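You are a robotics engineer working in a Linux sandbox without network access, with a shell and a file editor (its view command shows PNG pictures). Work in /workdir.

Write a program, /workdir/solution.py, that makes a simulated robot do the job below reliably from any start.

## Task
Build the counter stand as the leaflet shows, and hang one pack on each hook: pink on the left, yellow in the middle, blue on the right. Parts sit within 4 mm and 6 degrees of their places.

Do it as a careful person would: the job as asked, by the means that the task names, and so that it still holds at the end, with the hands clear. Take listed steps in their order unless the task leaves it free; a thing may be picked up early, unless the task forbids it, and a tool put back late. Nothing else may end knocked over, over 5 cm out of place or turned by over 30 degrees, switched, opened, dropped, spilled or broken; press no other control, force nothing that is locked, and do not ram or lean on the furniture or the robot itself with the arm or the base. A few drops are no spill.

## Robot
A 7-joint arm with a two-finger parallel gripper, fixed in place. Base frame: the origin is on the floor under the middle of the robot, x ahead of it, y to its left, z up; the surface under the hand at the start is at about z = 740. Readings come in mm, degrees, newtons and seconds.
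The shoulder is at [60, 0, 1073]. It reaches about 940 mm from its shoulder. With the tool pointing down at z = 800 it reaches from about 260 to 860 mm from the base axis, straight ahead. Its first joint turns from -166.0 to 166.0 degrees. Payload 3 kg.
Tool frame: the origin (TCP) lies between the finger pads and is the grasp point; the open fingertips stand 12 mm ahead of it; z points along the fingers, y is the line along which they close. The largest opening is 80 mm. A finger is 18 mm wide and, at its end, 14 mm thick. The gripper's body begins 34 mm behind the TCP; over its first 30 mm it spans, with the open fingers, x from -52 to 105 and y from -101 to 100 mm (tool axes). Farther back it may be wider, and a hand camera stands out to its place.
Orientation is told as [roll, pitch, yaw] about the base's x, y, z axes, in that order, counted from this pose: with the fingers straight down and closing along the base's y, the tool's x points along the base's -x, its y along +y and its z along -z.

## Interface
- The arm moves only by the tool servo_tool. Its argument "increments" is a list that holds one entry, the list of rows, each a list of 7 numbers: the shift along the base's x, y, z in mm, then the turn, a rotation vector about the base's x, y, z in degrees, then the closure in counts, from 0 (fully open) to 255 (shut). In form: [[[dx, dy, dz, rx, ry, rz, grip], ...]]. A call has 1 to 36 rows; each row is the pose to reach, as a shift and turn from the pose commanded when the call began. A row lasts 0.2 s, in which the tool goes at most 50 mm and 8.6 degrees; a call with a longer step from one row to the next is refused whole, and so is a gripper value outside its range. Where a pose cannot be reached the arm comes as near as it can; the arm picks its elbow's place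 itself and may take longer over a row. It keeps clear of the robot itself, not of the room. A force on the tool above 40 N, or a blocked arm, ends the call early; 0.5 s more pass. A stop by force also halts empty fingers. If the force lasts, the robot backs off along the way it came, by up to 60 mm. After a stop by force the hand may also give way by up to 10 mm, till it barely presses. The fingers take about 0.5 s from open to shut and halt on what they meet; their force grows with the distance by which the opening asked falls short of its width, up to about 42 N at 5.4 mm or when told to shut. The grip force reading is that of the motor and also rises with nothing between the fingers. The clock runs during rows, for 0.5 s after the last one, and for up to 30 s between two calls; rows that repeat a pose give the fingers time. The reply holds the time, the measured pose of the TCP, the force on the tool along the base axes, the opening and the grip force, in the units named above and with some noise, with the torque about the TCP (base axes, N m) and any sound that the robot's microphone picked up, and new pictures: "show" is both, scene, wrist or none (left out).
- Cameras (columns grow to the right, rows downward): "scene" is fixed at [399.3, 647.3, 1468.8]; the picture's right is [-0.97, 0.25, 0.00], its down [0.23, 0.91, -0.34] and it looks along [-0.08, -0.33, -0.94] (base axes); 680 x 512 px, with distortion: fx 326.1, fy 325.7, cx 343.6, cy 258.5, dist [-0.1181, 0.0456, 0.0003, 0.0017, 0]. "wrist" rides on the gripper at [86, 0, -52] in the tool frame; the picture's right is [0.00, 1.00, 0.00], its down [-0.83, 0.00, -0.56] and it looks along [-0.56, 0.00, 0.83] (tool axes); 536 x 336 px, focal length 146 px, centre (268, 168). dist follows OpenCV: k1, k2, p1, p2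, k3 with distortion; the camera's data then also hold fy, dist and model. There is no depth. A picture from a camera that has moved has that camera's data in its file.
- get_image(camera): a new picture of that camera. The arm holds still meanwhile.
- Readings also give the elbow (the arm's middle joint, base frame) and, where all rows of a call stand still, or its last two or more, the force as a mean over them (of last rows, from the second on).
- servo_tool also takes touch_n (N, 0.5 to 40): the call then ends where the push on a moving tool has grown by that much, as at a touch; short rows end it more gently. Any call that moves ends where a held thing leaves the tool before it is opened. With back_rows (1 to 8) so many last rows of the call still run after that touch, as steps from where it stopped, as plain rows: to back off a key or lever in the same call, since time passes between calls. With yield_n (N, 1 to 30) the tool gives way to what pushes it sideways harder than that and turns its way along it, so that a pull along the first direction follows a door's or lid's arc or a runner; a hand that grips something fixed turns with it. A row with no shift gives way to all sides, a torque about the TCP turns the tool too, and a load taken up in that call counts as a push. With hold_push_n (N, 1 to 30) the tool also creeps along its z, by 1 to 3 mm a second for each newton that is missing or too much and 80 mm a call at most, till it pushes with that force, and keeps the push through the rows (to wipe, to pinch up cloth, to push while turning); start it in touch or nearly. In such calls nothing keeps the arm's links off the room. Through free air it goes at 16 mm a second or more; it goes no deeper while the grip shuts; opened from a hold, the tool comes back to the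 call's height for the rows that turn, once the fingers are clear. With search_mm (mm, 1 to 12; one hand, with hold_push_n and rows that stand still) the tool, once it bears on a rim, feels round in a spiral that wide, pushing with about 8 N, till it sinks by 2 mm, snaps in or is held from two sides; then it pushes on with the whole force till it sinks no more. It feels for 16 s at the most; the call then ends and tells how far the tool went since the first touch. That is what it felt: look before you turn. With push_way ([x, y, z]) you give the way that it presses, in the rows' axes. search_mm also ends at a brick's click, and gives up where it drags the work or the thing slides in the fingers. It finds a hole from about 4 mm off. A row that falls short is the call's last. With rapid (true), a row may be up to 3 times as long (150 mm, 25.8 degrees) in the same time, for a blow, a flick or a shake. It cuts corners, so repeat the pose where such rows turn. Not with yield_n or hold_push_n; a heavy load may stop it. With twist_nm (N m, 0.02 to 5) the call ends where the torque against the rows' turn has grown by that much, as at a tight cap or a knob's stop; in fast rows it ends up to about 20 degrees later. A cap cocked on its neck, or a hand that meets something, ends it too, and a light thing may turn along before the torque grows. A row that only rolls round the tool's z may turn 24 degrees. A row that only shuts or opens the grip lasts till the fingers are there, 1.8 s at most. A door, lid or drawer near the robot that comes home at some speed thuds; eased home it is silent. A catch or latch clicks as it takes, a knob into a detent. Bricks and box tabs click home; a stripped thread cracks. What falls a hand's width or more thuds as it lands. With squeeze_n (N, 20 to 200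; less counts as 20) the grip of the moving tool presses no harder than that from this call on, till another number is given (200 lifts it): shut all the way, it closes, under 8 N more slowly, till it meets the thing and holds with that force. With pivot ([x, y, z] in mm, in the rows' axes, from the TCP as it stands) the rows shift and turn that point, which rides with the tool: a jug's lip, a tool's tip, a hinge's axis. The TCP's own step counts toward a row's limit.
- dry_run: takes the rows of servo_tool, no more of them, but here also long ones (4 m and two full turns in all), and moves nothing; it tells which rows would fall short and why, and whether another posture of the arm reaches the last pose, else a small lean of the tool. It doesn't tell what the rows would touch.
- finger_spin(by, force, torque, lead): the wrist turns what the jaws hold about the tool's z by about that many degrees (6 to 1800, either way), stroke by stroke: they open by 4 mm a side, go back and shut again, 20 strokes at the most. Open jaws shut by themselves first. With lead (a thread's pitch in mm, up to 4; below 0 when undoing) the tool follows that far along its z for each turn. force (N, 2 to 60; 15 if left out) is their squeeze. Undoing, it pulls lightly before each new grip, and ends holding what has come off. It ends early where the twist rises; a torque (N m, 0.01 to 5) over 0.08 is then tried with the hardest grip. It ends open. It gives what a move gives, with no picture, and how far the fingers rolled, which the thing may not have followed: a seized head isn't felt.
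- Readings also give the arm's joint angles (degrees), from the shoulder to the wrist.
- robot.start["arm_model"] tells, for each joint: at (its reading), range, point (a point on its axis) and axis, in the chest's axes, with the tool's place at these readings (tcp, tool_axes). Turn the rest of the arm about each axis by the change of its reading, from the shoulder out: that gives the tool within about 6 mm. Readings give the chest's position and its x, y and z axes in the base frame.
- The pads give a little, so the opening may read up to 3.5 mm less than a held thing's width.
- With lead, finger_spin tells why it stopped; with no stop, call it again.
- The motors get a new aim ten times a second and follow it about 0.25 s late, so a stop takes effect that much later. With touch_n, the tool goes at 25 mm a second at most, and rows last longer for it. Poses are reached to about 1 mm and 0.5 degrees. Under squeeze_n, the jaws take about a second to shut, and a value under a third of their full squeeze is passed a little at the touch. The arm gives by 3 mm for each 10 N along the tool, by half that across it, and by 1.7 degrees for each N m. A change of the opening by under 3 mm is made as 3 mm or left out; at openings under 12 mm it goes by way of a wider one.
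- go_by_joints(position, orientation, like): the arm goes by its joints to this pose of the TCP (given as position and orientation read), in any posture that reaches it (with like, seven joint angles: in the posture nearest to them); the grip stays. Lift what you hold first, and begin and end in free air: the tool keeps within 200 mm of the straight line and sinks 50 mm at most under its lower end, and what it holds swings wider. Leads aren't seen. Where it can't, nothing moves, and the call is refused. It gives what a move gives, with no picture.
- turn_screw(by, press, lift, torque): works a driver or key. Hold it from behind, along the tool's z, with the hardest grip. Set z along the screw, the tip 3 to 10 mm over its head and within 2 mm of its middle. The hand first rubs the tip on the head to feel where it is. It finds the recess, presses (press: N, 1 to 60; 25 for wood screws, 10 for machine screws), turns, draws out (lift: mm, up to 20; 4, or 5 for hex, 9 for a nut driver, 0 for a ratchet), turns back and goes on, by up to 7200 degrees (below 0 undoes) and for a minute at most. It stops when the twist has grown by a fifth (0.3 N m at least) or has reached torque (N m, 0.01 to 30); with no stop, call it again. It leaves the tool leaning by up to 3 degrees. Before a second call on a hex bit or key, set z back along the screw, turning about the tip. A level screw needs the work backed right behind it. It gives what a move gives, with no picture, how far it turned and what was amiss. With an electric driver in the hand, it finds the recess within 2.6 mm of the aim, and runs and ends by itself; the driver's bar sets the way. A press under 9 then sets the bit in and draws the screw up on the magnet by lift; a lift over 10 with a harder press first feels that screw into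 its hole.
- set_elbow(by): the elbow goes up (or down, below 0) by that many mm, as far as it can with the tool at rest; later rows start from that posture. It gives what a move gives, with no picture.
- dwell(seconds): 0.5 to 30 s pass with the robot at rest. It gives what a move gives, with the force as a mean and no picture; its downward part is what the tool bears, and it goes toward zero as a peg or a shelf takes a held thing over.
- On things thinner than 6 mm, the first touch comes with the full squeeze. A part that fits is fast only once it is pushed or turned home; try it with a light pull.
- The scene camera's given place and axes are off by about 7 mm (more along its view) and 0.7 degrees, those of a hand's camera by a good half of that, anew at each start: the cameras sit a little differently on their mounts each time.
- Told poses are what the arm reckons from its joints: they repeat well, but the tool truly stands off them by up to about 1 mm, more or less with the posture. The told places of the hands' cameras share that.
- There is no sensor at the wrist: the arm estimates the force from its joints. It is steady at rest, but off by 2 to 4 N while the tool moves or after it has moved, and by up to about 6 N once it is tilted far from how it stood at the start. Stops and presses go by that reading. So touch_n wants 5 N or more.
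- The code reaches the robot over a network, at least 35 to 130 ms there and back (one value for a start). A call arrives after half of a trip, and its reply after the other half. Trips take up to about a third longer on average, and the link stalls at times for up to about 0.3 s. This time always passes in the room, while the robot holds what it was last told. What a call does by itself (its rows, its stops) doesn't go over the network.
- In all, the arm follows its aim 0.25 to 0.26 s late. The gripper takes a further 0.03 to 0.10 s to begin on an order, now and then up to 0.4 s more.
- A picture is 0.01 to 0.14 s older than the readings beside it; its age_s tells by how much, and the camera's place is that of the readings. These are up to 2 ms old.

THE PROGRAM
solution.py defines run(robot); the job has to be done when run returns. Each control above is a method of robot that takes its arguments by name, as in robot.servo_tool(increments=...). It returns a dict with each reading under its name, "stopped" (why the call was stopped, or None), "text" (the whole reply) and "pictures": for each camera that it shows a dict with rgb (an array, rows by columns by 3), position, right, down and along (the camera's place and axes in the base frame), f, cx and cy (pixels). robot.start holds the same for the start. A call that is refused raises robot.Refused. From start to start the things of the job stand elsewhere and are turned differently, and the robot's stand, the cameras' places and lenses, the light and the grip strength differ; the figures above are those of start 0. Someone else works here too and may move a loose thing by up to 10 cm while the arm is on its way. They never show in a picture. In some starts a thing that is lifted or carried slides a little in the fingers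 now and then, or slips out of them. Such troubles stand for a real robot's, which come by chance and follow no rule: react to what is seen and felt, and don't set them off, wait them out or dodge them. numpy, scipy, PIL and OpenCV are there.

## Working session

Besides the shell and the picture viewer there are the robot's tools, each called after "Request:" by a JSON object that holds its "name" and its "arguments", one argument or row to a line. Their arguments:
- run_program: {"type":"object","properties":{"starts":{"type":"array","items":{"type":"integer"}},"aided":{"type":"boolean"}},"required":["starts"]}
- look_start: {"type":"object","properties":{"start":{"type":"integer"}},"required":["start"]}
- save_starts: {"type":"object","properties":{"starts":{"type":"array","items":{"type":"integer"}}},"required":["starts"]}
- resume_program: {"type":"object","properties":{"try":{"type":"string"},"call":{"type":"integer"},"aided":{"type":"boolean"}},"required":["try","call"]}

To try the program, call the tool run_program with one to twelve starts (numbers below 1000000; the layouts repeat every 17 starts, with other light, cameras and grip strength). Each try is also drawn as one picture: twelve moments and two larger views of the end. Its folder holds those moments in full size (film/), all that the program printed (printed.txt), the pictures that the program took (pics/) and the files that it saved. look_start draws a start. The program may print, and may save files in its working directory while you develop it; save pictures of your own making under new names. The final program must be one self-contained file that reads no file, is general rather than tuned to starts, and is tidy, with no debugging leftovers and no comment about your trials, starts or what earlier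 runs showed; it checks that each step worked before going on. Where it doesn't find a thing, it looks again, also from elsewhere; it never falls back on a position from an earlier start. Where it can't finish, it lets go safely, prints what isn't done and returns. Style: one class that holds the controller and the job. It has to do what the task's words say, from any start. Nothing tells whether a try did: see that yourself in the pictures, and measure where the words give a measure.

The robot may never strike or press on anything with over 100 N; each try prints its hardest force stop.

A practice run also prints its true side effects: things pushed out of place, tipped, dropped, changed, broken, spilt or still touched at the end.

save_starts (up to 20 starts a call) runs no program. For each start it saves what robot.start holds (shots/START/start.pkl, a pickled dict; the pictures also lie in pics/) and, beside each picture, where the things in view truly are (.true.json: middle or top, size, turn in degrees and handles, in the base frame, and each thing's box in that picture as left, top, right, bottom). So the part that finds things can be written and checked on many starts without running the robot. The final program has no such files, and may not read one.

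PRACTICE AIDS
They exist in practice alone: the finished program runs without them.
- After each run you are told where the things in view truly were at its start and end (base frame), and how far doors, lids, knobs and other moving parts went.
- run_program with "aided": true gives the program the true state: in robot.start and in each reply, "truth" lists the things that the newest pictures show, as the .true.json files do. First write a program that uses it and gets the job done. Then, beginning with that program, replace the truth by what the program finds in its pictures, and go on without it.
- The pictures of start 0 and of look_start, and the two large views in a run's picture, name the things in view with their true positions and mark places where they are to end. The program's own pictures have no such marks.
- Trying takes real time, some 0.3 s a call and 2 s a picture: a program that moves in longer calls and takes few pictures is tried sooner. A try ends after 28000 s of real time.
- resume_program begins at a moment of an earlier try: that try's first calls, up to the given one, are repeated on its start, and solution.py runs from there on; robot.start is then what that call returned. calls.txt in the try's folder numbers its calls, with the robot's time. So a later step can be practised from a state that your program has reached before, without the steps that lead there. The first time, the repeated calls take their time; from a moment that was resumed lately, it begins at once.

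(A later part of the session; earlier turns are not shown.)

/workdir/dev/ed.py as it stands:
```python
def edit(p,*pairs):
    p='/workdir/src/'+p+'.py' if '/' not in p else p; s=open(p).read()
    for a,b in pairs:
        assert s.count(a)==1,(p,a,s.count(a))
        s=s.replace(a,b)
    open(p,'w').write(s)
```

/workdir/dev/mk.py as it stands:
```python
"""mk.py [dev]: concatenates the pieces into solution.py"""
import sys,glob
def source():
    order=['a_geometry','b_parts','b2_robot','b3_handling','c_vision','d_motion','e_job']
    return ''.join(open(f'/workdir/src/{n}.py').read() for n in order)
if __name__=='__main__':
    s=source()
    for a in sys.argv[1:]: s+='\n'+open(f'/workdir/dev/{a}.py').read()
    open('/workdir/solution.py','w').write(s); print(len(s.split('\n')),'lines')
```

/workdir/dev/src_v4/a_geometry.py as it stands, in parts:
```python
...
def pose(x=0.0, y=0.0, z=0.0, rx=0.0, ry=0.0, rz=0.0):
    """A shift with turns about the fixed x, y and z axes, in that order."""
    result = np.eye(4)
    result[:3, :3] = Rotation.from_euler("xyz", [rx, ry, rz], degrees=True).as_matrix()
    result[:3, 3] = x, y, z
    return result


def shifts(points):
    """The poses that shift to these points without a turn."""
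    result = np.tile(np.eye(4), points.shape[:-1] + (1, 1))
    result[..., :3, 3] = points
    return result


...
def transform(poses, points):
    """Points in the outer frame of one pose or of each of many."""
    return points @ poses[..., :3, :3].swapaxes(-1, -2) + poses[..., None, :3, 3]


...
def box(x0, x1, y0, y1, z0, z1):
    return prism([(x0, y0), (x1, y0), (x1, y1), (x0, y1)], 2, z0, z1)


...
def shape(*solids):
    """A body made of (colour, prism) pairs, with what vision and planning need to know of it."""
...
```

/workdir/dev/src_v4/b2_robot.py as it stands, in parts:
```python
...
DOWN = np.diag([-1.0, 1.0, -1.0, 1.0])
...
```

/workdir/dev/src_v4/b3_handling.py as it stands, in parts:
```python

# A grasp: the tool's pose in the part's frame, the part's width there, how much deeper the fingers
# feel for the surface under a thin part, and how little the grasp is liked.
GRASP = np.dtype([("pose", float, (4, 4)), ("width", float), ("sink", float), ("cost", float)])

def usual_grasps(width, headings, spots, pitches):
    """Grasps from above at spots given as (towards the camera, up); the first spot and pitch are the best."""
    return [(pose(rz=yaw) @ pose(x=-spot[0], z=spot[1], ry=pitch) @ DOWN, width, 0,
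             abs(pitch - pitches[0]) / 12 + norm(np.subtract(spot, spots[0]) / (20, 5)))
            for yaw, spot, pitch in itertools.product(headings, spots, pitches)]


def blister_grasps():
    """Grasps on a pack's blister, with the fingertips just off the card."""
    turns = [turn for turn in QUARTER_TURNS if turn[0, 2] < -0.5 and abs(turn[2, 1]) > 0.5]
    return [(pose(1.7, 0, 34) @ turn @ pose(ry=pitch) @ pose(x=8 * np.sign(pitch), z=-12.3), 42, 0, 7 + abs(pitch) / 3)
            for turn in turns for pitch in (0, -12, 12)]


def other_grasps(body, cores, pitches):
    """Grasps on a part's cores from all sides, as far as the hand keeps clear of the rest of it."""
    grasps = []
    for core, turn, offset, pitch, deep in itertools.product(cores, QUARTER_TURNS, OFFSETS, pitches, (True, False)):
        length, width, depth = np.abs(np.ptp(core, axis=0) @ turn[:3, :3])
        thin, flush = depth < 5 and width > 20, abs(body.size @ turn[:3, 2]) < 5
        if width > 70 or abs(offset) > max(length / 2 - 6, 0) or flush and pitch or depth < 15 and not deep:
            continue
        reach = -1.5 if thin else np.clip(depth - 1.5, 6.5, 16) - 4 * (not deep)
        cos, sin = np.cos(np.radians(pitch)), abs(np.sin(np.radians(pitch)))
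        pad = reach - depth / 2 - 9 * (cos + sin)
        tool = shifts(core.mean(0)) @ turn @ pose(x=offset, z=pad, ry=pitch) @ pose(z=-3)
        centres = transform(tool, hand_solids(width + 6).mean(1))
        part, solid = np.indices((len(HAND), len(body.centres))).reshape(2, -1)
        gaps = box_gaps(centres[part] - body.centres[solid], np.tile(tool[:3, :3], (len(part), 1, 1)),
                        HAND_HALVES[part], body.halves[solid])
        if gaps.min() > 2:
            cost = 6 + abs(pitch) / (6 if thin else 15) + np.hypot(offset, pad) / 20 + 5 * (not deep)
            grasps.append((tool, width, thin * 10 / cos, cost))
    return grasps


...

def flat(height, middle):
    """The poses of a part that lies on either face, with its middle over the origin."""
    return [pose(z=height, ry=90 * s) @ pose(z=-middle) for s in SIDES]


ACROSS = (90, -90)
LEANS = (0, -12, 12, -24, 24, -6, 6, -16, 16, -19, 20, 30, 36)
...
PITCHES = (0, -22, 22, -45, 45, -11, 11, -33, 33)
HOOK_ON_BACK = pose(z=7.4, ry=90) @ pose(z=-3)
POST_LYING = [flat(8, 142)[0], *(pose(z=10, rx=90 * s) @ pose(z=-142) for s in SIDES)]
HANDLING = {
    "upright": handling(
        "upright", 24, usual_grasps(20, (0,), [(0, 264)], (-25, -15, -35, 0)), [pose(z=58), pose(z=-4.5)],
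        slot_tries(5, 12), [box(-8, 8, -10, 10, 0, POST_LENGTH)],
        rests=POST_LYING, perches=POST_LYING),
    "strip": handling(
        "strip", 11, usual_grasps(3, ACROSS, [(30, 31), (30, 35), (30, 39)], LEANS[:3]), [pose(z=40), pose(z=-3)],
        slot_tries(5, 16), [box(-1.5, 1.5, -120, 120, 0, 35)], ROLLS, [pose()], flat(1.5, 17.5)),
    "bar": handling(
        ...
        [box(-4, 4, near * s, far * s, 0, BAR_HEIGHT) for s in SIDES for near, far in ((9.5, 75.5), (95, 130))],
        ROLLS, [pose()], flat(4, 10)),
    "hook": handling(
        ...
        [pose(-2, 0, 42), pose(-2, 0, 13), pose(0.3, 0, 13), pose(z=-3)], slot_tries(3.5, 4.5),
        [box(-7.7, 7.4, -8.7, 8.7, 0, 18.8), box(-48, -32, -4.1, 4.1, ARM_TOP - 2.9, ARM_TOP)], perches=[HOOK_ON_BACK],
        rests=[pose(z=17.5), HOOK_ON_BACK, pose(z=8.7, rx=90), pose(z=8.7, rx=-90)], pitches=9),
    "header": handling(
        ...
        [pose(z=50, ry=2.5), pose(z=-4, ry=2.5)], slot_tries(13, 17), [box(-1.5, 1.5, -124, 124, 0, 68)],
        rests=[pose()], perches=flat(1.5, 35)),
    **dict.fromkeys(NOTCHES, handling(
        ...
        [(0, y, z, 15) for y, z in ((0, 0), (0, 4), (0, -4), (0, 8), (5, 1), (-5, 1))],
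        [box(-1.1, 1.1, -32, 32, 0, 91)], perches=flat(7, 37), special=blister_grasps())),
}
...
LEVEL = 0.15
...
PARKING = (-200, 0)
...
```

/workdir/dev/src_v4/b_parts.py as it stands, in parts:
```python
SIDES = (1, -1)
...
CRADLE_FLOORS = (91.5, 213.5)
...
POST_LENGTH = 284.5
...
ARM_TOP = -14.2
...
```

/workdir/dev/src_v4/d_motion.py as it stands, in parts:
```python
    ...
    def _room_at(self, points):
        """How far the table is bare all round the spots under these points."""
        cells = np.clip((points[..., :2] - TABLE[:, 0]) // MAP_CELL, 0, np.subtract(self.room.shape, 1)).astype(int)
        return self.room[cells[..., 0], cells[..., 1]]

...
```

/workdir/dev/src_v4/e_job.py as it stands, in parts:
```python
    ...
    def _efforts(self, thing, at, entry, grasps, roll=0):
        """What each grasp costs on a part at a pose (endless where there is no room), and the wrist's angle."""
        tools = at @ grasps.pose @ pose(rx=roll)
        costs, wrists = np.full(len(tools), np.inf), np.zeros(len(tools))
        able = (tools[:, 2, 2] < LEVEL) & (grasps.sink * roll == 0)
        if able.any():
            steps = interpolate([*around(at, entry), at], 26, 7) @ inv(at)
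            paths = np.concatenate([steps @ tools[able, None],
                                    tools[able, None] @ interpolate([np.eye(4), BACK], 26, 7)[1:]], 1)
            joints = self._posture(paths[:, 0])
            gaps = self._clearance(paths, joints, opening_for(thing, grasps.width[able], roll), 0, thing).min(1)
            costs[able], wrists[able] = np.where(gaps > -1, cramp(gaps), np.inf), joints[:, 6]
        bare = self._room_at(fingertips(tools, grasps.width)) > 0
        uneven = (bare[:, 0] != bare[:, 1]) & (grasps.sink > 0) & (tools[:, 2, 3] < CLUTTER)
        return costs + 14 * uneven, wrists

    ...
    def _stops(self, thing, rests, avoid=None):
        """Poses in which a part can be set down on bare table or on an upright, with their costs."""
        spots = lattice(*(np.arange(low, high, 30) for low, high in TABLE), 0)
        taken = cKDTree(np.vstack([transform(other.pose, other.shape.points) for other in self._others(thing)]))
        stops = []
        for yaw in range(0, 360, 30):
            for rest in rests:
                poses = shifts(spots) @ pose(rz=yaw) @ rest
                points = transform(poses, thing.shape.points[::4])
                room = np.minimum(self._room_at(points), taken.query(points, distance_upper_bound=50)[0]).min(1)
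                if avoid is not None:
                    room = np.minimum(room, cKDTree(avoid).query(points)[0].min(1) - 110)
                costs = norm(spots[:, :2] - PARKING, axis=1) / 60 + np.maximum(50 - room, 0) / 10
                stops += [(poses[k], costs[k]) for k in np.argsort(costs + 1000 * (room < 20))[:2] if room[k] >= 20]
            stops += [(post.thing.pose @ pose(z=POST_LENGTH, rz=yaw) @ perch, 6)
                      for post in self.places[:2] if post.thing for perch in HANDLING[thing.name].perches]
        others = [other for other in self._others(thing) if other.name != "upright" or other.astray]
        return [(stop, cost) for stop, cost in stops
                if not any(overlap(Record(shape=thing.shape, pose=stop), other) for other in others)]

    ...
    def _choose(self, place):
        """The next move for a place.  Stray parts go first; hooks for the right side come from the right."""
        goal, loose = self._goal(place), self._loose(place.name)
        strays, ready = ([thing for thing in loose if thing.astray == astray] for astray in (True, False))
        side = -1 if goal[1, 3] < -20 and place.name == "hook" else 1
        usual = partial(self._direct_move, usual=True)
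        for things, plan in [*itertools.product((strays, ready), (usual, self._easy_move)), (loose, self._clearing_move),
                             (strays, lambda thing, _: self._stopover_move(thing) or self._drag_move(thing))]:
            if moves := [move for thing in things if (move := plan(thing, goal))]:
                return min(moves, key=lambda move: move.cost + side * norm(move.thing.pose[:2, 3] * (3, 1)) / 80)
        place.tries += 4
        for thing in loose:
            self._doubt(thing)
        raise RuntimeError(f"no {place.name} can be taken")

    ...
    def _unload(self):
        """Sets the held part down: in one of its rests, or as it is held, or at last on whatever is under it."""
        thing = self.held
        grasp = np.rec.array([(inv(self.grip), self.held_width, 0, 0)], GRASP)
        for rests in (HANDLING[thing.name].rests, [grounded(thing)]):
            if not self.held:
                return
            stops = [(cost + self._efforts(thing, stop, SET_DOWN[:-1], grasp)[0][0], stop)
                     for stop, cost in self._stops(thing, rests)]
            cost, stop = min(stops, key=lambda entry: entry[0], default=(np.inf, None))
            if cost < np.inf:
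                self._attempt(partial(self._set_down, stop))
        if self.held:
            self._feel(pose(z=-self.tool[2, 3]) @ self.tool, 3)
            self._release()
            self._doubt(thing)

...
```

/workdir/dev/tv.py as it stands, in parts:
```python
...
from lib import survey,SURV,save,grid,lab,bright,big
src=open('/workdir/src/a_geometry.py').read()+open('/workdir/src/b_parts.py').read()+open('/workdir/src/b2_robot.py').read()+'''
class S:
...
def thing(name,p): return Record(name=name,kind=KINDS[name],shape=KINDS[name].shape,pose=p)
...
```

```bash
cd /workdir/dev; ./py <<'E'
from ed import edit
edit('b3_handling' if False else 'b2_robot',)
import re
s=open('/workdir/src/b3_handling.py').read()
print('GRASP' in s)
edit('b3_handling',
('''# A grasp: the tool's pose in the part's frame, the part's width there, how much deeper the fingers
# feel for the surface under a thin part, and how little the grasp is liked.
GRASP = np.dtype([("pose", float, (4, 4)), ("width", float), ("sink", float), ("cost", float)])''',
'''# A grasp: the tool's pose in the part's frame, the part's width there, how much deeper the fingers
# feel for the surface under a thin part, whether the part cannot swivel in it, and how little it is liked.
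GRASP = np.dtype([("pose", float, (4, 4)), ("width", float), ("sink", float), ("firm", bool), ("cost", float)])'''),
("@ DOWN, width, 0,\n","@ DOWN, width, 0, True,\n"),
('''    return [(pose(1.7, 0, 34) @ turn @ pose(ry=pitch) @ pose(x=8 * np.sign(pitch), z=-12.3), 42, 0, 7 + abs(pitch) / 3)
            for turn in turns for pitch in (0, -12, 12)]''',
'''    return [(pose(1.7, 0, 34) @ turn @ pose(ry=pitch) @ pose(x=8 * np.sign(pitch), z=-12.3), 45, 0, True,
             7 + abs(pitch) / 3) for turn in turns for pitch in (0, -12, 12)]'''),
('''            cost = 6 + abs(pitch) / (6 if thin else 15) + np.hypot(offset, pad) / 20 + 5 * (not deep)
            grasps.append((tool, width, thin * 10 / cos, cost))''',
'''            slight = max(width, min(length, depth)) < 10
            cost = 6 + abs(pitch) / (6 if thin else 15) + np.hypot(offset, pad) / 20 + 5 * (not deep) + 4 * slight
            grasps.append((tool, width, thin * 10 / cos, not (slight and width < 5), cost))'''),
('''def flat(height, middle):''','''def spun(poses, yaws=range(0, 360, 30)):
    return [pose(rz=yaw) @ each for yaw in yaws for each in poses]


def flat(height, middle):'''),
('''HOOK_ON_BACK = pose(z=7.4, ry=90) @ pose(z=-3)
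''','''HOOK_LYING = [pose(z=7.4, ry=90) @ pose(z=-3), *(pose(z=8.7, rx=90 * s, rz=90) @ pose(x=5, z=-3) for s in SIDES)]
'''),
("rests=POST_LYING, perches=POST_LYING),","rests=POST_LYING, perches=spun(POST_LYING)),"),
("ROLLS, [pose()], flat(1.5, 17.5)),","ROLLS, [pose()], spun(flat(1.5, 17.5))),"),
("ROLLS, [pose()], flat(4, 10)),","ROLLS, [pose()], spun(flat(4, 10))),"),
('''        [box(-7.7, 7.4, -8.7, 8.7, 0, 18.8), box(-48, -32, -4.1, 4.1, ARM_TOP - 2.9, ARM_TOP)], perches=[HOOK_ON_BACK],
        rests=[pose(z=17.5), HOOK_ON_BACK, pose(z=8.7, rx=90), pose(z=8.7, rx=-90)], pitches=9),''',
'''        [*(box(-7.7, 7.4, -8.7, 8.7, low, 18.8) for low in (0, -17.5)), box(-48, -32, -4.1, 4.1, -17.1, ARM_TOP)],
        rests=[pose(z=17.5), *HOOK_LYING], perches=spun(HOOK_LYING, (-30, 0, 30, 150, 180, 210)), pitches=9,
        special=usual_grasps(15.1, ACROSS, [(5, 14), (-5, 14)], LEANS[:5])),'''),
("rests=[pose()], perches=flat(1.5, 35)),","rests=[pose()], perches=spun(flat(1.5, 35))),"),
("perches=flat(7, 37), special","perches=spun(flat(7, 37)), special"),
)
edit('e_job',
("        able = (tools[:, 2, 2] < LEVEL) & (grasps.sink * roll == 0)\n","        able = (tools[:, 2, 2] < LEVEL) & (grasps.sink * roll == 0) & (grasps.firm | (at[2, 3] < CRADLE_FLOORS[0]))\n"),
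('''        stops = []
        for yaw in range(0, 360, 30):
            for rest in rests:
                poses = shifts(spots) @ pose(rz=yaw) @ rest
                points = transform(poses, thing.shape.points[::4])
                room = np.minimum(self._room_at(points), taken.query(points, distance_upper_bound=50)[0]).min(1)
                if avoid is not None:
                    room = np.minimum(room, cKDTree(avoid).query(points)[0].min(1) - 110)
                costs = norm(spots[:, :2] - PARKING, axis=1) / 60 + np.maximum(50 - room, 0) / 10
                stops += [(poses[k], costs[k]) for k in np.argsort(costs + 1000 * (room < 20))[:2] if room[k] >= 20]
            stops += [(post.thing.pose @ pose(z=POST_LENGTH, rz=yaw) @ perch, 6)
                      for post in self.places[:2] if post.thing for perch in HANDLING[thing.name].perches]
''','''        stops = [(post.thing.pose @ pose(z=POST_LENGTH) @ perch, 6)
                 for post in self.places[:2] if post.thing for perch in HANDLING[thing.name].perches]
        for rest in spun(rests):
            poses = shifts(spots) @ rest
            points = transform(poses, thing.shape.points[::4])
            room = np.minimum(self._room_at(points), taken.query(points, distance_upper_bound=50)[0]).min(1)
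            if avoid is not None:
                room = np.minimum(room, cKDTree(avoid).query(points)[0].min(1) - 110)
            costs = norm(spots[:, :2] - PARKING, axis=1) / 60 + np.maximum(50 - room, 0) / 10
            stops += [(poses[k], costs[k]) for k in np.argsort(costs + 1000 * (room < 20))[:2] if room[k] >= 20]
'''),
("self.held_width, 0, 0)], GRASP)","self.held_width, 0, True, 0)], GRASP)"),
('''        usual = partial(self._direct_move, usual=True)
        for things, plan in [*itertools.product((strays, ready), (usual, self._easy_move)), (loose, self._clearing_move),
''','''        for things, plan in [(strays, self._easy_move), (ready, partial(self._direct_move, usual=True)),
                             (ready, self._easy_move), (loose, self._clearing_move),
'''),
)
E
./py <<'E'
from fake import *
for n,h in HANDLING.items(): print(n,len(h.grasps),(~h.grasps.firm).sum(),sorted(set(h.grasps.width.round(1))),len(h.spots),len(h.perches))
h=HANDLING['hook']
for w in sorted(set(h.grasps.width.round(1))): g=h.grasps[h.grasps.width.round(1)==w]; print(w,len(g),g.cost.min().round(1),g.cost.max().round(1))
print(np.array(h.spots))
E
```

```text
True
upright 413 0 [np.float64(16.0), np.float64(20.0)] 9 36
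strip 370 0 [np.float64(3.0), np.float64(35.0)] 9 24
bar 492 0 [np.float64(8.0), np.float64(22.0)] 8 24
hook 722 38 [np.float64(2.9), np.float64(8.2), np.float64(15.1), np.float64(17.4), np.float64(36.3)] 3 18
header 340 0 [np.float64(3.0), np.float64(68.0)] 9 24
pink 220 0 [np.float64(2.2), np.float64(45.0), np.float64(64.0)] 3 24
yellow 220 0 [np.float64(2.2), np.float64(45.0), np.float64(64.0)] 3 24
blue 220 0 [np.float64(2.2), np.float64(45.0), np.float64(64.0)] 3 24
2.9 38 10.1 13.5
8.2 76 10.1 18.5
15.1 258 0.0 14.9
17.4 234 6.1 14.9
36.3 116 6.1 14.5
[[ -0.2   0.    9.4]
 [ -0.2   0.    0.6]
 [-40.    0.  -15.7]]
```

```bash
cd /workdir/dev; cat py; (timeout 560 ./py mce.py 3 0 100 hook > /tmp/h1.txt 2>&1 &  timeout 560 ./py mce.py 3 100 200 hook > /tmp/h2.txt 2>&1; wait); cat /tmp/h1.txt /tmp/h2.txt
```

```text
#!/bin/bash
# runs a script from stdin with the dev modules importable
cd /workdir/dev; OMP_NUM_THREADS=1 exec python3 - "$@"
```

```bash
cd /workdir/dev; export OMP_NUM_THREADS=1; (timeout 560 python3 mce.py 3 0 100 hook > /tmp/h1.txt 2>&1 &  timeout 560 python3 mce.py 3 100 200 hook > /tmp/h2.txt 2>&1; wait); cat /tmp/h1.txt /tmp/h2.txt
```

```text
OK  8 hook#4 L0 [-146,-379,89] -z36 ho:26(t37) ->[-212,7,7] ho:14(t45) 15s
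OK  9 hook#4 L0 [-172,-94,9] +y0 ho:31(t0) ->[3,135,308] ho:9(t78) 18s
OK  10 hook#5 L0 [-180,55,9] +y0 ho:30(t22) ->[-213,10,7] ho:16(t45) 22s
OK  11 hook#5 L0 [-44,-350,31] +z36 ho:14(t9) ->[-212,-12,46] ho:16(t45) FAULT[  30.   15.   20.  130. -146.   11. -214.] FAULT[  30.   15.   20.  130. -146.   11. -214.] FAU 19s
OK  12 hook#6 L0 [-108,-129,15] +y32 PUSH[0,20] DRAG[-23,-39] slip DRAG[0,-45] slip DRAG[-32,-32] slip DRAG[5,-19] DRAG[-77,21] !4 slip DRAG[-130,0] slip DRAG[-126,34] slip D 415s
OK  13 hook#6 L0 [-96,-221,17] -y14 ho:36(t17) ->[0,146,308] ho:4(t90) 52s
OK  100 hook#13 L2 [-53,-194,9] +y41 DRAG[-21,-77] ho:30(t22) ->[-5,-137,308] ho:4(t90) 54s
OK  101 hook#13 L2 [-103,-147,18] +y10 NOWAY !1 PUSH[-20,0] ho:30(t29) ->[-5,-137,308] ho:4(t90) 68s
OK  118 hook#4 L7 [-51,-370,34] -x0 ho:16(t11) 3s
OK  119 hook#4 L7 [-168,-33,34] -x1 ho:13(t33) 4s
OK  120 hook#5 L7 [-62,-312,7] +y5 DRAG[-5,-19] slip DRAG[-5,-19] slip DRAG[0,-45] ho:38(t1) ->[0,134,308] ho:12(t90) 102s
OK  121 hook#5 L7 [-119,-74,9] -y0 DRAG[-80,0] slip ho:41(t0) ->[3,-135,308] ho:9(t78) 76s
OK  122 hook#6 L7 [-124,-35,31] +x33 ho:25(t46) ->[0,134,308] ho:4(t90) 14s
OK  123 hook#6 L7 [-135,14,6] -z30 PUSH[0,80] ho:47(t8) ->[0,134,308] ho:16(t0) ->[5,143,308] ho:4(t90) 52s
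OK  132 hook#11 L7 [-37,-427,39] +z3 ho:1(t7) 2s
OK  133 hook#11 L7 [-80,-404,18] -y37 DRAG[-12,-43] stuck1 ho:28(t1) ->[5,143,308] ho:4(t90) 54s
BAD 134 hook#12 L7 [142,35,7] -y5 !2 [no hook] !2 [no hook] 26s
OK  135 hook#12 L7 [-61,-384,27] +z31 ho:11(t20) 3s
OK  136 hook#13 L7 [-129,-3,6] -z30 PUSH[0,-130] ho:210(t3) ->[-204,-12,20] ho:28(t27) ->[0,146,308] ho:4(t90) 89s
```

```bash
cd /workdir/dev; export OMP_NUM_THREADS=1; (timeout 560 python3 fake.py 0 2 7 16 > /tmp/h1.txt 2>&1 &  timeout 560 python3 why.py 3 11 > /tmp/h2.txt 2>&1; timeout 100 python3 why.py 3 12 >> /tmp/h2.txt 2>&1; wait); cut -c1-420 /tmp/h1.txt /tmp/h2.txt
```

```text
The stand is built and the packs hang on their hooks.
0 up:0 up:0 st:3 !5 ba:1 ho:2 ho:2 ho:1 bl:9 pi:9 ye:9 ba:7(t0r-11) ho:1 ho:1 ho:4 bl:9 pi:9 ye:9 he:0 | rows 535s calls 235 pics 61 elbow 9 q3 46 cpu 33
The stand is built and the packs hang on their hooks.
2 up:0 up:0 st:4 ba:0 ho:2 ho:2 ho:1 bl:9 pi:9 ye:9 ba:9 ho:1 ho:1 ho:4 bl:9 pi:9 ye:9 he:0 | rows 555s calls 239 pics 58 elbow 10 q3 44 cpu 39
The stand is built and the packs hang on their hooks.
7 up:0 up:0 st:4 ba:1 ho:2 ho:2 ho:1 bl:9 pi:9 ye:9 ba:7(t1r-11) ho:1 ho:1 ho:4 bl:8 pi:9 ye:9 he:0 | rows 538s calls 235 pics 62 elbow 9 q3 43 cpu 37
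The stand is built and the packs hang on their hooks.
16 ba:7 ->[-210, 10, 0] L4 up:0 up:0 st:12(t1r-17) ba:4(t12) ho:2 ho:2 ho:1 bl:9 pi:9 ye:9 ba:0 ho:1 ho:1 ho:4 bl:9 pi:9 ye:9 he:0 | rows 572s calls 248 pics 67 elbow 7 q3 44 cpu 45
11 [-597.7    7.2  332.9]
   hook [ -44. -350.   31.    1.  -36.   -6.] lift True takes 18 13 direct None stop 13/14 -> False
   hook [-215.  -52.   34.  -19.   90. -116.] lift True takes 55 11 direct 15/16 stop 11/25 -> False
True ho:14(t9) ->[-212, -12, 46] ho:16(t45) FAULT[  30.   15.   20.  130. -146.   11. -214.] FAULT[  30.   15.   20.  130. -146.   11. -214.] FAULT[  30.   15.   20.  130. -146.   11. -214.]
12 [-597.7    7.2  332.9]
   hook [-108. -129.   15.  122.   -4. -113.] lift True takes 0 99 direct None stop None -> None
   hook [-108. -129.   15.  122.   -4. -113.] lift True takes 0 99 direct None stop None -> (array([ 0., 20.,  0.]), 28, 10)
   hook [ -98. -114.   14.  123.   -8. -144.] lift True takes 0 99 direct None stop None -> None
   hook [ -98. -114.   14.  123.   -8. -144.] lift True takes 0 99 direct None stop None -> None
   hook [ -98. -114.   14.  123.   -8. -144.] lift True takes 0 99 direct None stop None -> None
```

```bash
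cd /workdir/dev; sed -i "s/^CHANCE, MOST, KINDS_DROPPED = .*/CHANCE, MOST, KINDS_DROPPED = 0.6, 4, ('hook',)/" drop.py; python3 mk.py log drop
```

```text
2020 lines
```

Request:
{"name": "run_program", "arguments": {
  "starts": [0,16,3,8,6,10],
  "aided": true
}}

```text
start 0: the program ran to its end; ended at 1414 s after 602 calls; force stops 0; side effects: none; picture: runs/022_start0/film.png
truly, at the start (base frame, mm): stand upright middle [707.0, 283.0, 890.0], turned -45.0 degrees; stand upright middle [763.0, 226.0, 890.0], turned -45.0 degrees; notched bar middle [269.0, 531.0, 759.0], turned 45.0 degrees; display hook middle [622.0, 233.0, 781.0], turned -45.0 degrees; hair clip pack middle [581.0, 58.0, 794.0], turned -45.0 degrees; display hook middle [650.0, 204.0, 781.0], turned -45.0 degrees; hair band pack middle [638.0, 1.0, 794.0], turned -45.0 degrees; display hook middle [678.0, 176.0, 781.0], turned -45.0 degrees; hair pin pack middle [525.0, 115.0, 794.0], turned -45.0 degrees; notched bar middle [234.0, 566.0, 759.0], turned 45.0 degrees; display hook middle [706.0, 148.0, 781.0], turned -45.0 degrees; hair clip pack middle [679.0, 42.0, 794.0], turned -45.0 degrees; display hook middle [735.0, 120.0, 781.0], turned -45.0 degrees; hair band pack middle [566.0, 156.0, 794.0], turned -45.0 degrees; display hook middle [763.0, 91.0, 781.0], turned -45.0 degrees; hair pin pack middle [622.0, 99.0, 794.0], turned -45.0 degrees
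truly, at the end (base frame, mm): stand upright middle [384.0, 511.0, 896.0], turned -45.0 degrees; stand upright middle [582.0, 313.0, 896.0], turned -45.0 degrees; notched bar middle [479.0, 409.0, 858.0], turned -45.0 degrees; display hook middle [459.0, 387.0, 984.0], turned -45.0 degrees; hair clip pack middle [395.0, 444.0, 930.0], turned -45.0 degrees; display hook middle [459.0, 389.0, 862.0], turned -45.0 degrees; hair band pack middle [457.0, 384.0, 930.0], turned -45.0 degrees; display hook middle [399.0, 449.0, 862.0], turned -45.0 degrees; hair pin pack middle [515.0, 323.0, 930.0], turned -45.0 degrees; notched bar middle [478.0, 407.0, 980.0], turned -45.0 degrees; display hook middle [399.0, 447.0, 984.0], turned -45.0 degrees; hair clip pack middle [394.0, 446.0, 808.0], turned -45.0 degrees; display hook middle [519.0, 327.0, 984.0], turned -45.0 degrees; hair band pack middle [454.0, 385.0, 808.0], turned -45.0 degrees; display hook middle [519.0, 329.0, 862.0], turned -45.0 degrees; hair pin pack middle [515.0, 324.0, 808.0], turned -45.0 degrees
The stand is built and the packs hang on their hooks.
real 1362 cpu 243 calls 603 #121 the hook slipped out of the fingers #173 the hook slipped out of the fingers #425 the hook slipped out of the fingers #475 the hook slipped out of the fingers

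start 16: the program ran to its end; ended at 2768 s after 1205 calls; force stops 0; side effects: none; picture: runs/022_start16/film.png
truly, at the start (base frame, mm): stand upright middle [742.0, 247.0, 890.0], turned -45.0 degrees; stand upright middle [799.0, 191.0, 890.0], turned -45.0 degrees; notched bar middle [381.0, 526.0, 751.0], turned 48.0 degrees; display hook middle [657.0, 197.0, 781.0], turned -45.0 degrees; hair clip pack middle [617.0, 23.0, 794.0], turned -45.0 degrees; display hook middle [685.0, 169.0, 781.0], turned -45.0 degrees; hair band pack middle [673.0, -34.0, 794.0], turned -45.0 degrees; display hook middle [714.0, 141.0, 781.0], turned -45.0 degrees; hair pin pack middle [560.0, 79.0, 794.0], turned -45.0 degrees; notched bar middle [279.0, 517.0, 759.0], turned 46.0 degrees; display hook middle [742.0, 113.0, 781.0], turned -45.0 degrees; hair clip pack middle [714.0, 7.0, 794.0], turned -45.0 degrees; display hook middle [770.0, 84.0, 781.0], turned -45.0 degrees; hair band pack middle [601.0, 120.0, 794.0], turned -45.0 degrees; display hook middle [798.0, 56.0, 781.0], turned -45.0 degrees; hair pin pack middle [658.0, 64.0, 794.0], turned -45.0 degrees
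truly, at the end (base frame, mm): stand upright middle [421.0, 477.0, 896.0], turned -45.0 degrees; stand upright middle [619.0, 279.0, 896.0], turned -45.0 degrees; notched bar middle [516.0, 373.0, 858.0], turned -45.0 degrees; display hook middle [657.0, 197.0, 781.0], turned -45.0 degrees; hair clip pack middle [617.0, 23.0, 794.0], turned -45.0 degrees; display hook middle [497.0, 354.0, 864.0], turned -45.0 degrees; hair band pack middle [673.0, -34.0, 794.0], turned -45.0 degrees; display hook middle [557.0, 294.0, 864.0], turned -45.0 degrees; hair pin pack middle [560.0, 79.0, 794.0], turned -45.0 degrees; notched bar middle [279.0, 517.0, 759.0], turned 46.0 degrees; display hook middle [437.0, 414.0, 864.0], turned -45.0 degrees; hair clip pack middle [714.0, 7.0, 794.0], turned -45.0 degrees; display hook middle [770.0, 84.0, 781.0], turned -45.0 degrees; hair band pack middle [601.0, 120.0, 794.0], turned -45.0 degrees; display hook middle [798.0, 56.0, 781.0], turned -45.0 degrees; hair pin pack middle [658.0, 64.0, 794.0], turned -45.0 degrees
Not done: blue pack, pink pack, yellow pack, bar, hook, hook, hook, blue pack, pink pack, yellow pack, header.
real 2234 cpu 492 calls 1206 #29 the fingers met something on their way to the bar #99 the upright did not go into its place #297 the upright did not go into its place #468 the upright did not go into its place #544 the upright did not go into its place #622 the upright did not go into its place #926 the bar is no longer where it was #997 the hook slipped out of the fingers

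start 3: the program ran to its end; ended at 1358 s after 560 calls; force stops 0; side effects: none; picture: runs/022_start3/film.png
truly, at the start (base frame, mm): stand upright middle [650.0, -300.0, 890.0], turned -90.0 degrees; stand upright middle [650.0, -380.0, 890.0], turned -90.0 degrees; notched bar middle [516.0, 185.0, 759.0], turned 0.0 degrees; display hook middle [554.0, -275.0, 781.0], turned -90.0 degrees; hair clip pack middle [402.0, -370.0, 794.0], turned -90.0 degrees; display hook middle [554.0, -315.0, 781.0], turned -90.0 degrees; hair band pack middle [402.0, -450.0, 794.0], turned -90.0 degrees; display hook middle [554.0, -355.0, 781.0], turned -90.0 degrees; hair pin pack middle [402.0, -290.0, 794.0], turned -90.0 degrees; notched bar middle [516.0, 235.0, 759.0], turned 0.0 degrees; display hook middle [554.0, -395.0, 781.0], turned -90.0 degrees; hair clip pack middle [460.0, -450.0, 794.0], turned -90.0 degrees; display hook middle [554.0, -435.0, 781.0], turned -90.0 degrees; hair band pack middle [460.0, -290.0, 794.0], turned -90.0 degrees; display hook middle [554.0, -475.0, 781.0], turned -90.0 degrees; hair pin pack middle [460.0, -370.0, 794.0], turned -90.0 degrees
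truly, at the end (base frame, mm): stand upright middle [583.0, 90.0, 896.0], turned -90.0 degrees; stand upright middle [583.0, -190.0, 896.0], turned -90.0 degrees; notched bar middle [577.0, -51.0, 858.0], turned -90.0 degrees; display hook middle [548.0, -51.0, 984.0], turned -90.0 degrees; hair clip pack middle [543.0, 34.0, 930.0], turned -90.0 degrees; display hook middle [550.0, -51.0, 862.0], turned -90.0 degrees; hair band pack middle [543.0, -51.0, 930.0], turned -90.0 degrees; display hook middle [550.0, -136.0, 862.0], turned -90.0 degrees; hair pin pack middle [543.0, -136.0, 930.0], turned -90.0 degrees; notched bar middle [576.0, -51.0, 980.0], turned -90.0 degrees; display hook middle [550.0, 35.0, 862.0], turned -90.0 degrees; hair clip pack middle [544.0, 36.0, 808.0], turned -90.0 degrees; display hook middle [548.0, 34.0, 984.0], turned -90.0 degrees; hair band pack middle [544.0, -51.0, 808.0], turned -90.0 degrees; display hook middle [548.0, -136.0, 984.0], turned -90.0 degrees; hair pin pack middle [545.0, -136.0, 808.0], turned -90.0 degrees
The stand is built and the packs hang on their hooks.
real 1268 cpu 222 calls 561 #98 the hook slipped out of the fingers #211 the hook slipped out of the fingers #267 the hook slipped out of the fingers #410 the hook slipped out of the fingers

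start 8: the program ran to its end; ended at 2723 s after 1104 calls; force stops 0; side effects: none; picture: runs/022_start8/film.png
truly, at the start (base frame, mm): stand upright middle [672.0, 247.0, 890.0], turned -45.0 degrees; stand upright middle [728.0, 191.0, 890.0], turned -45.0 degrees; notched bar middle [234.0, 496.0, 759.0], turned 45.0 degrees; display hook middle [586.0, 197.0, 781.0], turned -45.0 degrees; hair clip pack middle [546.0, 23.0, 794.0], turned -45.0 degrees; display hook middle [615.0, 169.0, 781.0], turned -45.0 degrees; hair band pack middle [602.0, -34.0, 794.0], turned -45.0 degrees; display hook middle [643.0, 141.0, 781.0], turned -45.0 degrees; hair pin pack middle [489.0, 79.0, 794.0], turned -45.0 degrees; notched bar middle [52.0, 669.0, 751.0], turned -137.0 degrees; display hook middle [671.0, 112.0, 781.0], turned -45.0 degrees; hair clip pack middle [643.0, 7.0, 794.0], turned -45.0 degrees; display hook middle [699.0, 84.0, 781.0], turned -45.0 degrees; hair band pack middle [530.0, 120.0, 794.0], turned -45.0 degrees; display hook middle [728.0, 56.0, 781.0], turned -45.0 degrees; hair pin pack middle [587.0, 64.0, 794.0], turned -45.0 degrees
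truly, at the end (base frame, mm): stand upright middle [350.0, 477.0, 896.0], turned -45.0 degrees; stand upright middle [548.0, 279.0, 896.0], turned -45.0 degrees; notched bar middle [445.0, 373.0, 858.0], turned -45.0 degrees; display hook middle [586.0, 197.0, 781.0], turned -45.0 degrees; hair clip pack middle [546.0, 23.0, 794.0], turned -45.0 degrees; display hook middle [434.0, 496.0, 749.0], turned -17.0 degrees; hair band pack middle [602.0, -34.0, 794.0], turned -45.0 degrees; display hook middle [486.0, 294.0, 863.0], turned -45.0 degrees; hair pin pack middle [489.0, 79.0, 794.0], turned -45.0 degrees; notched bar middle [52.0, 669.0, 751.0], turned -137.0 degrees; display hook middle [365.0, 415.0, 863.0], turned -45.0 degrees; hair clip pack middle [643.0, 7.0, 794.0], turned -45.0 degrees; display hook middle [426.0, 354.0, 863.0], turned -45.0 degrees; hair band pack middle [530.0, 120.0, 794.0], turned -45.0 degrees; display hook middle [728.0, 56.0, 781.0], turned -45.0 degrees; hair pin pack middle [482.0, 291.0, 809.0], turned -45.0 degrees
Not done: pink pack, yellow pack, bar, hook, hook, hook, blue pack, pink pack, yellow pack, header.
real 2248 cpu 572 calls 1105 #116 the hook slipped out of the fingers #356 the fingers missed the hook #580 the hook slipped out of the fingers #674 the hook slipped out of the fingers #955 the hook slipped out of the fingers

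start 6: the program ran to its end; ended at 1916 s after 888 calls; force stops 0; side effects: none; picture: runs/022_start6/film.png
truly, at the start (base frame, mm): stand upright middle [742.0, 176.0, 890.0], turned -45.0 degrees; stand upright middle [799.0, 120.0, 890.0], turned -45.0 degrees; notched bar middle [292.0, 436.0, 759.0], turned 44.0 degrees; display hook middle [657.0, 127.0, 781.0], turned -45.0 degrees; hair clip pack middle [617.0, -48.0, 794.0], turned -45.0 degrees; display hook middle [685.0, 98.0, 781.0], turned -45.0 degrees; hair band pack middle [673.0, -105.0, 794.0], turned -45.0 degrees; display hook middle [714.0, 70.0, 781.0], turned -45.0 degrees; hair pin pack middle [560.0, 8.0, 794.0], turned -45.0 degrees; notched bar middle [178.0, 674.0, 751.0], turned -138.0 degrees; display hook middle [742.0, 42.0, 781.0], turned -45.0 degrees; hair clip pack middle [714.0, -64.0, 794.0], turned -45.0 degrees; display hook middle [770.0, 13.0, 781.0], turned -45.0 degrees; hair band pack middle [601.0, 49.0, 794.0], turned -45.0 degrees; display hook middle [798.0, -15.0, 781.0], turned -45.0 degrees; hair pin pack middle [658.0, -7.0, 794.0], turned -45.0 degrees
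truly, at the end (base frame, mm): stand upright middle [419.0, 405.0, 896.0], turned -45.0 degrees; stand upright middle [617.0, 207.0, 896.0], turned -45.0 degrees; notched bar middle [514.0, 301.0, 980.0], turned -45.0 degrees; display hook middle [654.0, 130.0, 781.0], turned -47.0 degrees; hair clip pack middle [617.0, -48.0, 794.0], turned -45.0 degrees; display hook middle [685.0, 98.0, 781.0], turned -45.0 degrees; hair band pack middle [673.0, -105.0, 794.0], turned -45.0 degrees; display hook middle [554.0, 223.0, 862.0], turned -45.0 degrees; hair pin pack middle [560.0, 8.0, 794.0], turned -45.0 degrees; notched bar middle [514.0, 303.0, 858.0], turned 135.0 degrees; display hook middle [434.0, 344.0, 862.0], turned -45.0 degrees; hair clip pack middle [430.0, 340.0, 808.0], turned -44.0 degrees; display hook middle [494.0, 284.0, 862.0], turned -45.0 degrees; hair band pack middle [491.0, 281.0, 808.0], turned -45.0 degrees; display hook middle [648.0, 104.0, 774.0], turned -49.0 degrees; hair pin pack middle [551.0, 219.0, 808.0], turned -45.0 degrees
Not done: hook, hook, hook, blue pack, pink pack, yellow pack, header.
real 1636 cpu 366 calls 889 #142 the hook slipped out of the fingers #210 the hook slipped out of the fingers #376 the hook slipped out of the fingers #531 the hook slipped out of the fingers #774 the arm was stopped on its way #775 the arm was stopped on its way #776 the arm was stopped on its way #777 the arm was stopped on its way

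start 10: the program ran to its end; ended at 1742 s after 768 calls; force stops 0; side effects: none; picture: runs/022_start10/film.png
truly, at the start (base frame, mm): stand upright middle [742.0, 247.0, 890.0], turned -45.0 degrees; stand upright middle [799.0, 191.0, 890.0], turned -45.0 degrees; notched bar middle [328.0, 285.0, 755.0], turned -41.0 degrees; display hook middle [657.0, 197.0, 781.0], turned -45.0 degrees; hair clip pack middle [617.0, 23.0, 794.0], turned -45.0 degrees; display hook middle [685.0, 169.0, 781.0], turned -45.0 degrees; hair band pack middle [673.0, -34.0, 794.0], turned -45.0 degrees; display hook middle [714.0, 141.0, 781.0], turned -45.0 degrees; hair pin pack middle [560.0, 79.0, 794.0], turned -45.0 degrees; notched bar middle [111.0, 655.0, 751.0], turned -137.0 degrees; display hook middle [742.0, 112.0, 781.0], turned -45.0 degrees; hair clip pack middle [714.0, 7.0, 794.0], turned -45.0 degrees; display hook middle [770.0, 84.0, 781.0], turned -45.0 degrees; hair band pack middle [601.0, 120.0, 794.0], turned -45.0 degrees; display hook middle [798.0, 56.0, 781.0], turned -45.0 degrees; hair pin pack middle [658.0, 63.0, 794.0], turned -45.0 degrees
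truly, at the end (base frame, mm): stand upright middle [419.0, 476.0, 896.0], turned -45.0 degrees; stand upright middle [617.0, 278.0, 896.0], turned -45.0 degrees; notched bar middle [513.0, 372.0, 980.0], turned -45.0 degrees; display hook middle [494.0, 352.0, 984.0], turned -45.0 degrees; hair clip pack middle [429.0, 409.0, 930.0], turned -45.0 degrees; display hook middle [494.0, 354.0, 862.0], turned -45.0 degrees; hair band pack middle [490.0, 349.0, 930.0], turned -45.0 degrees; display hook middle [555.0, 294.0, 862.0], turned -45.0 degrees; hair pin pack middle [551.0, 290.0, 930.0], turned -44.0 degrees; notched bar middle [514.0, 373.0, 858.0], turned 135.0 degrees; display hook middle [434.0, 414.0, 862.0], turned -45.0 degrees; hair clip pack middle [430.0, 411.0, 808.0], turned -45.0 degrees; display hook middle [434.0, 412.0, 984.0], turned -45.0 degrees; hair band pack middle [491.0, 351.0, 808.0], turned -45.0 degrees; display hook middle [554.0, 292.0, 984.0], turned -45.0 degrees; hair pin pack middle [550.0, 290.0, 808.0], turned -45.0 degrees
The stand is built and the packs hang on their hooks.
real 1586 cpu 282 calls 769 #97 the hook slipped out of the fingers #133 the hook slipped out of the fingers #332 the hook slipped out of the fingers #381 the hook slipped out of the fingers
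```

```bash
cd /workdir/dev; cat ev.sh ls.sh; ./ev.sh 22 16 150 | grep -v '^ search\|^LOCATE' | head -90
```

```text
#!/bin/bash
# ev.sh RUN START : the events of a run, without the plain takes and puts
grep -v '^  #\|^    fit\|^    gauge\|^    [a-z]* 0\.\|^SURVEY\|^DOUBT\|^PUT' /workdir/runs/$(printf %03d $1)_start$2/log.txt | grep -v '^TAKE.*[0-9]  *$' | sed 's/  */ /g; s/, /,/g; s/\.[0-9] / /g; s/\.[0-9]\]/]/g; s/\. / /g; s/\.\]/]/g; s/\[ /[/g; s/ \]/]/g; s/-0\b/0/g; s/\(w [0-9]*\)\.[0-9]*/\1/; s/truth-est/err/; s/ from call / #/' | cut -c1-${3:-130}
#!/bin/bash
# ls.sh RUN START FROM TO : log lines between two call numbers
awk -v a=$3 -v b=$4 '/^  #[0-9]+/{n=substr($1,2)+0} n>=a&&n<=b' /workdir/runs/$(printf %03d $1)_start$2/log.txt | sed 's/  */ /g; s/ q3.*q6 [-0-9]*//' | cut -c1-${5:-170}
MISHAP the fingers met something on their way to the bar
FOUND bar 0.97 [0 203 0 0 0 -87]
MISHAP the upright did not go into its place
SETDOWN upright [-207 15 0 0 0 60]
FOUND upright 0.49 [-209 11 315 180 0 59]
TAKE upright [-209 11 315 180 0 59] tool [-204 8 172 -89 -89 -121] w 15 roll 0 cost 6 astray
MISHAP the upright did not go into its place
SETDOWN upright [0 281 309 90 0 0]
FOUND upright 0.69 [45 245 33 -95 0 -176]
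NOTFOUND upright 0.69 [45 245 33 -95 0 -176]
TAKE upright [45 245 33 -95 0 -176] tool [53 102 31 0 -5 93] w 15 roll 0 cost 14 astray
MISHAP the upright did not go into its place
SETDOWN upright [-210 152 10 -90 0 180]
FOUND upright 0.88 [-209 151 9 -90 0 179]
TAKE upright [-209 151 9 -90 0 179] tool [-209 9 15 0 0 89] w 15 roll 0 cost 13 astray
MISHAP the upright did not go into its place
SETDOWN upright [-210 152 10 -90 0 180]
FOUND upright 0.88 [-210 154 9 -90 0 -179]
TAKE upright [-210 154 9 -90 0 -179] tool [-210 12 15 0 0 90] w 15 roll 0 cost 13 astray
MISHAP the upright did not go into its place
SETDOWN upright [-210 152 10 -90 0 180]
NOTFOUND upright 0.97 [0 203 0 0 0 -87]
FOUND upright 0.50 [0 -144 56 -90 0 0]
FOUND upright 0.76 [-212 151 8 -90 0 -179]
TAKE upright [0 -144 56 -90 0 0] tool [0 -2 62 0 0 -90] w 15 roll 0 cost 6 astray
TAKE upright [-212 151 8 -90 0 -179] tool [-210 8 21 0 22 -89] w 16 roll 0 cost 15 astray
TAKE bar [0 203 0 0 0 -87] tool [-67 200 17 0 0 -177] w 8 roll 0 cost 11 astray
MISHAP the bar is no longer where it was
FOUND bar 0.88 [-4 212 -1 0 -1 -88]
TAKE bar [-4 212 -1 0 -1 -88] tool [-59 211 23 1 0 -178] w 8 roll 0 cost 6 astray
DROP hook [-64 -85 164 0 0 0]
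MISHAP the hook slipped out of the fingers
FOUND hook 0.69 [-64 -78 22 -89 0 -83]
TAKE hook [-64 -78 22 -89 0 -83] tool [-64 -78 32 0 -11 6] w 15 roll 0 cost 34 astray
SETDOWN hook [4 142 307 -90 0 60]
DROP hook [-64 -78 183 -89 0 -84]
MISHAP the hook slipped out of the fingers
FOUND hook 0.82 [-65 -77 22 -89 0 -84]
TAKE hook [-65 -77 22 -89 0 -84] tool [-65 -77 32 0 -11 5] w 15 roll 0 cost 32 astray
DROP hook [-64 -77 59 -89 0 -84]
MISHAP the hook slipped out of the fingers
FOUND hook 0.81 [-63 -76 22 -89 0 -86]
TAKE hook [-63 -76 22 -89 0 -86] tool [-63 -76 32 0 -11 3] w 15 roll 0 cost 34 astray
SETDOWN hook [4 142 307 -90 0 60]
FOUND hook 0.93 [6 143 306 -89 0 60]
TAKE hook [6 143 306 -89 0 60] tool [-7 104 306 -89 0 71] w 8 roll 0 cost 11 astray
DROP hook [-10 -264 91 0 -2 0]
MISHAP the hook slipped out of the fingers
FOUND hook 0.86 [-10 -264 39 0 -2 0]
TAKE hook [-10 -264 39 0 -2 0] tool [-10 -264 53 -2 11 89] w 15 roll 0 cost 1 astray
real 2234 cpu 492
```

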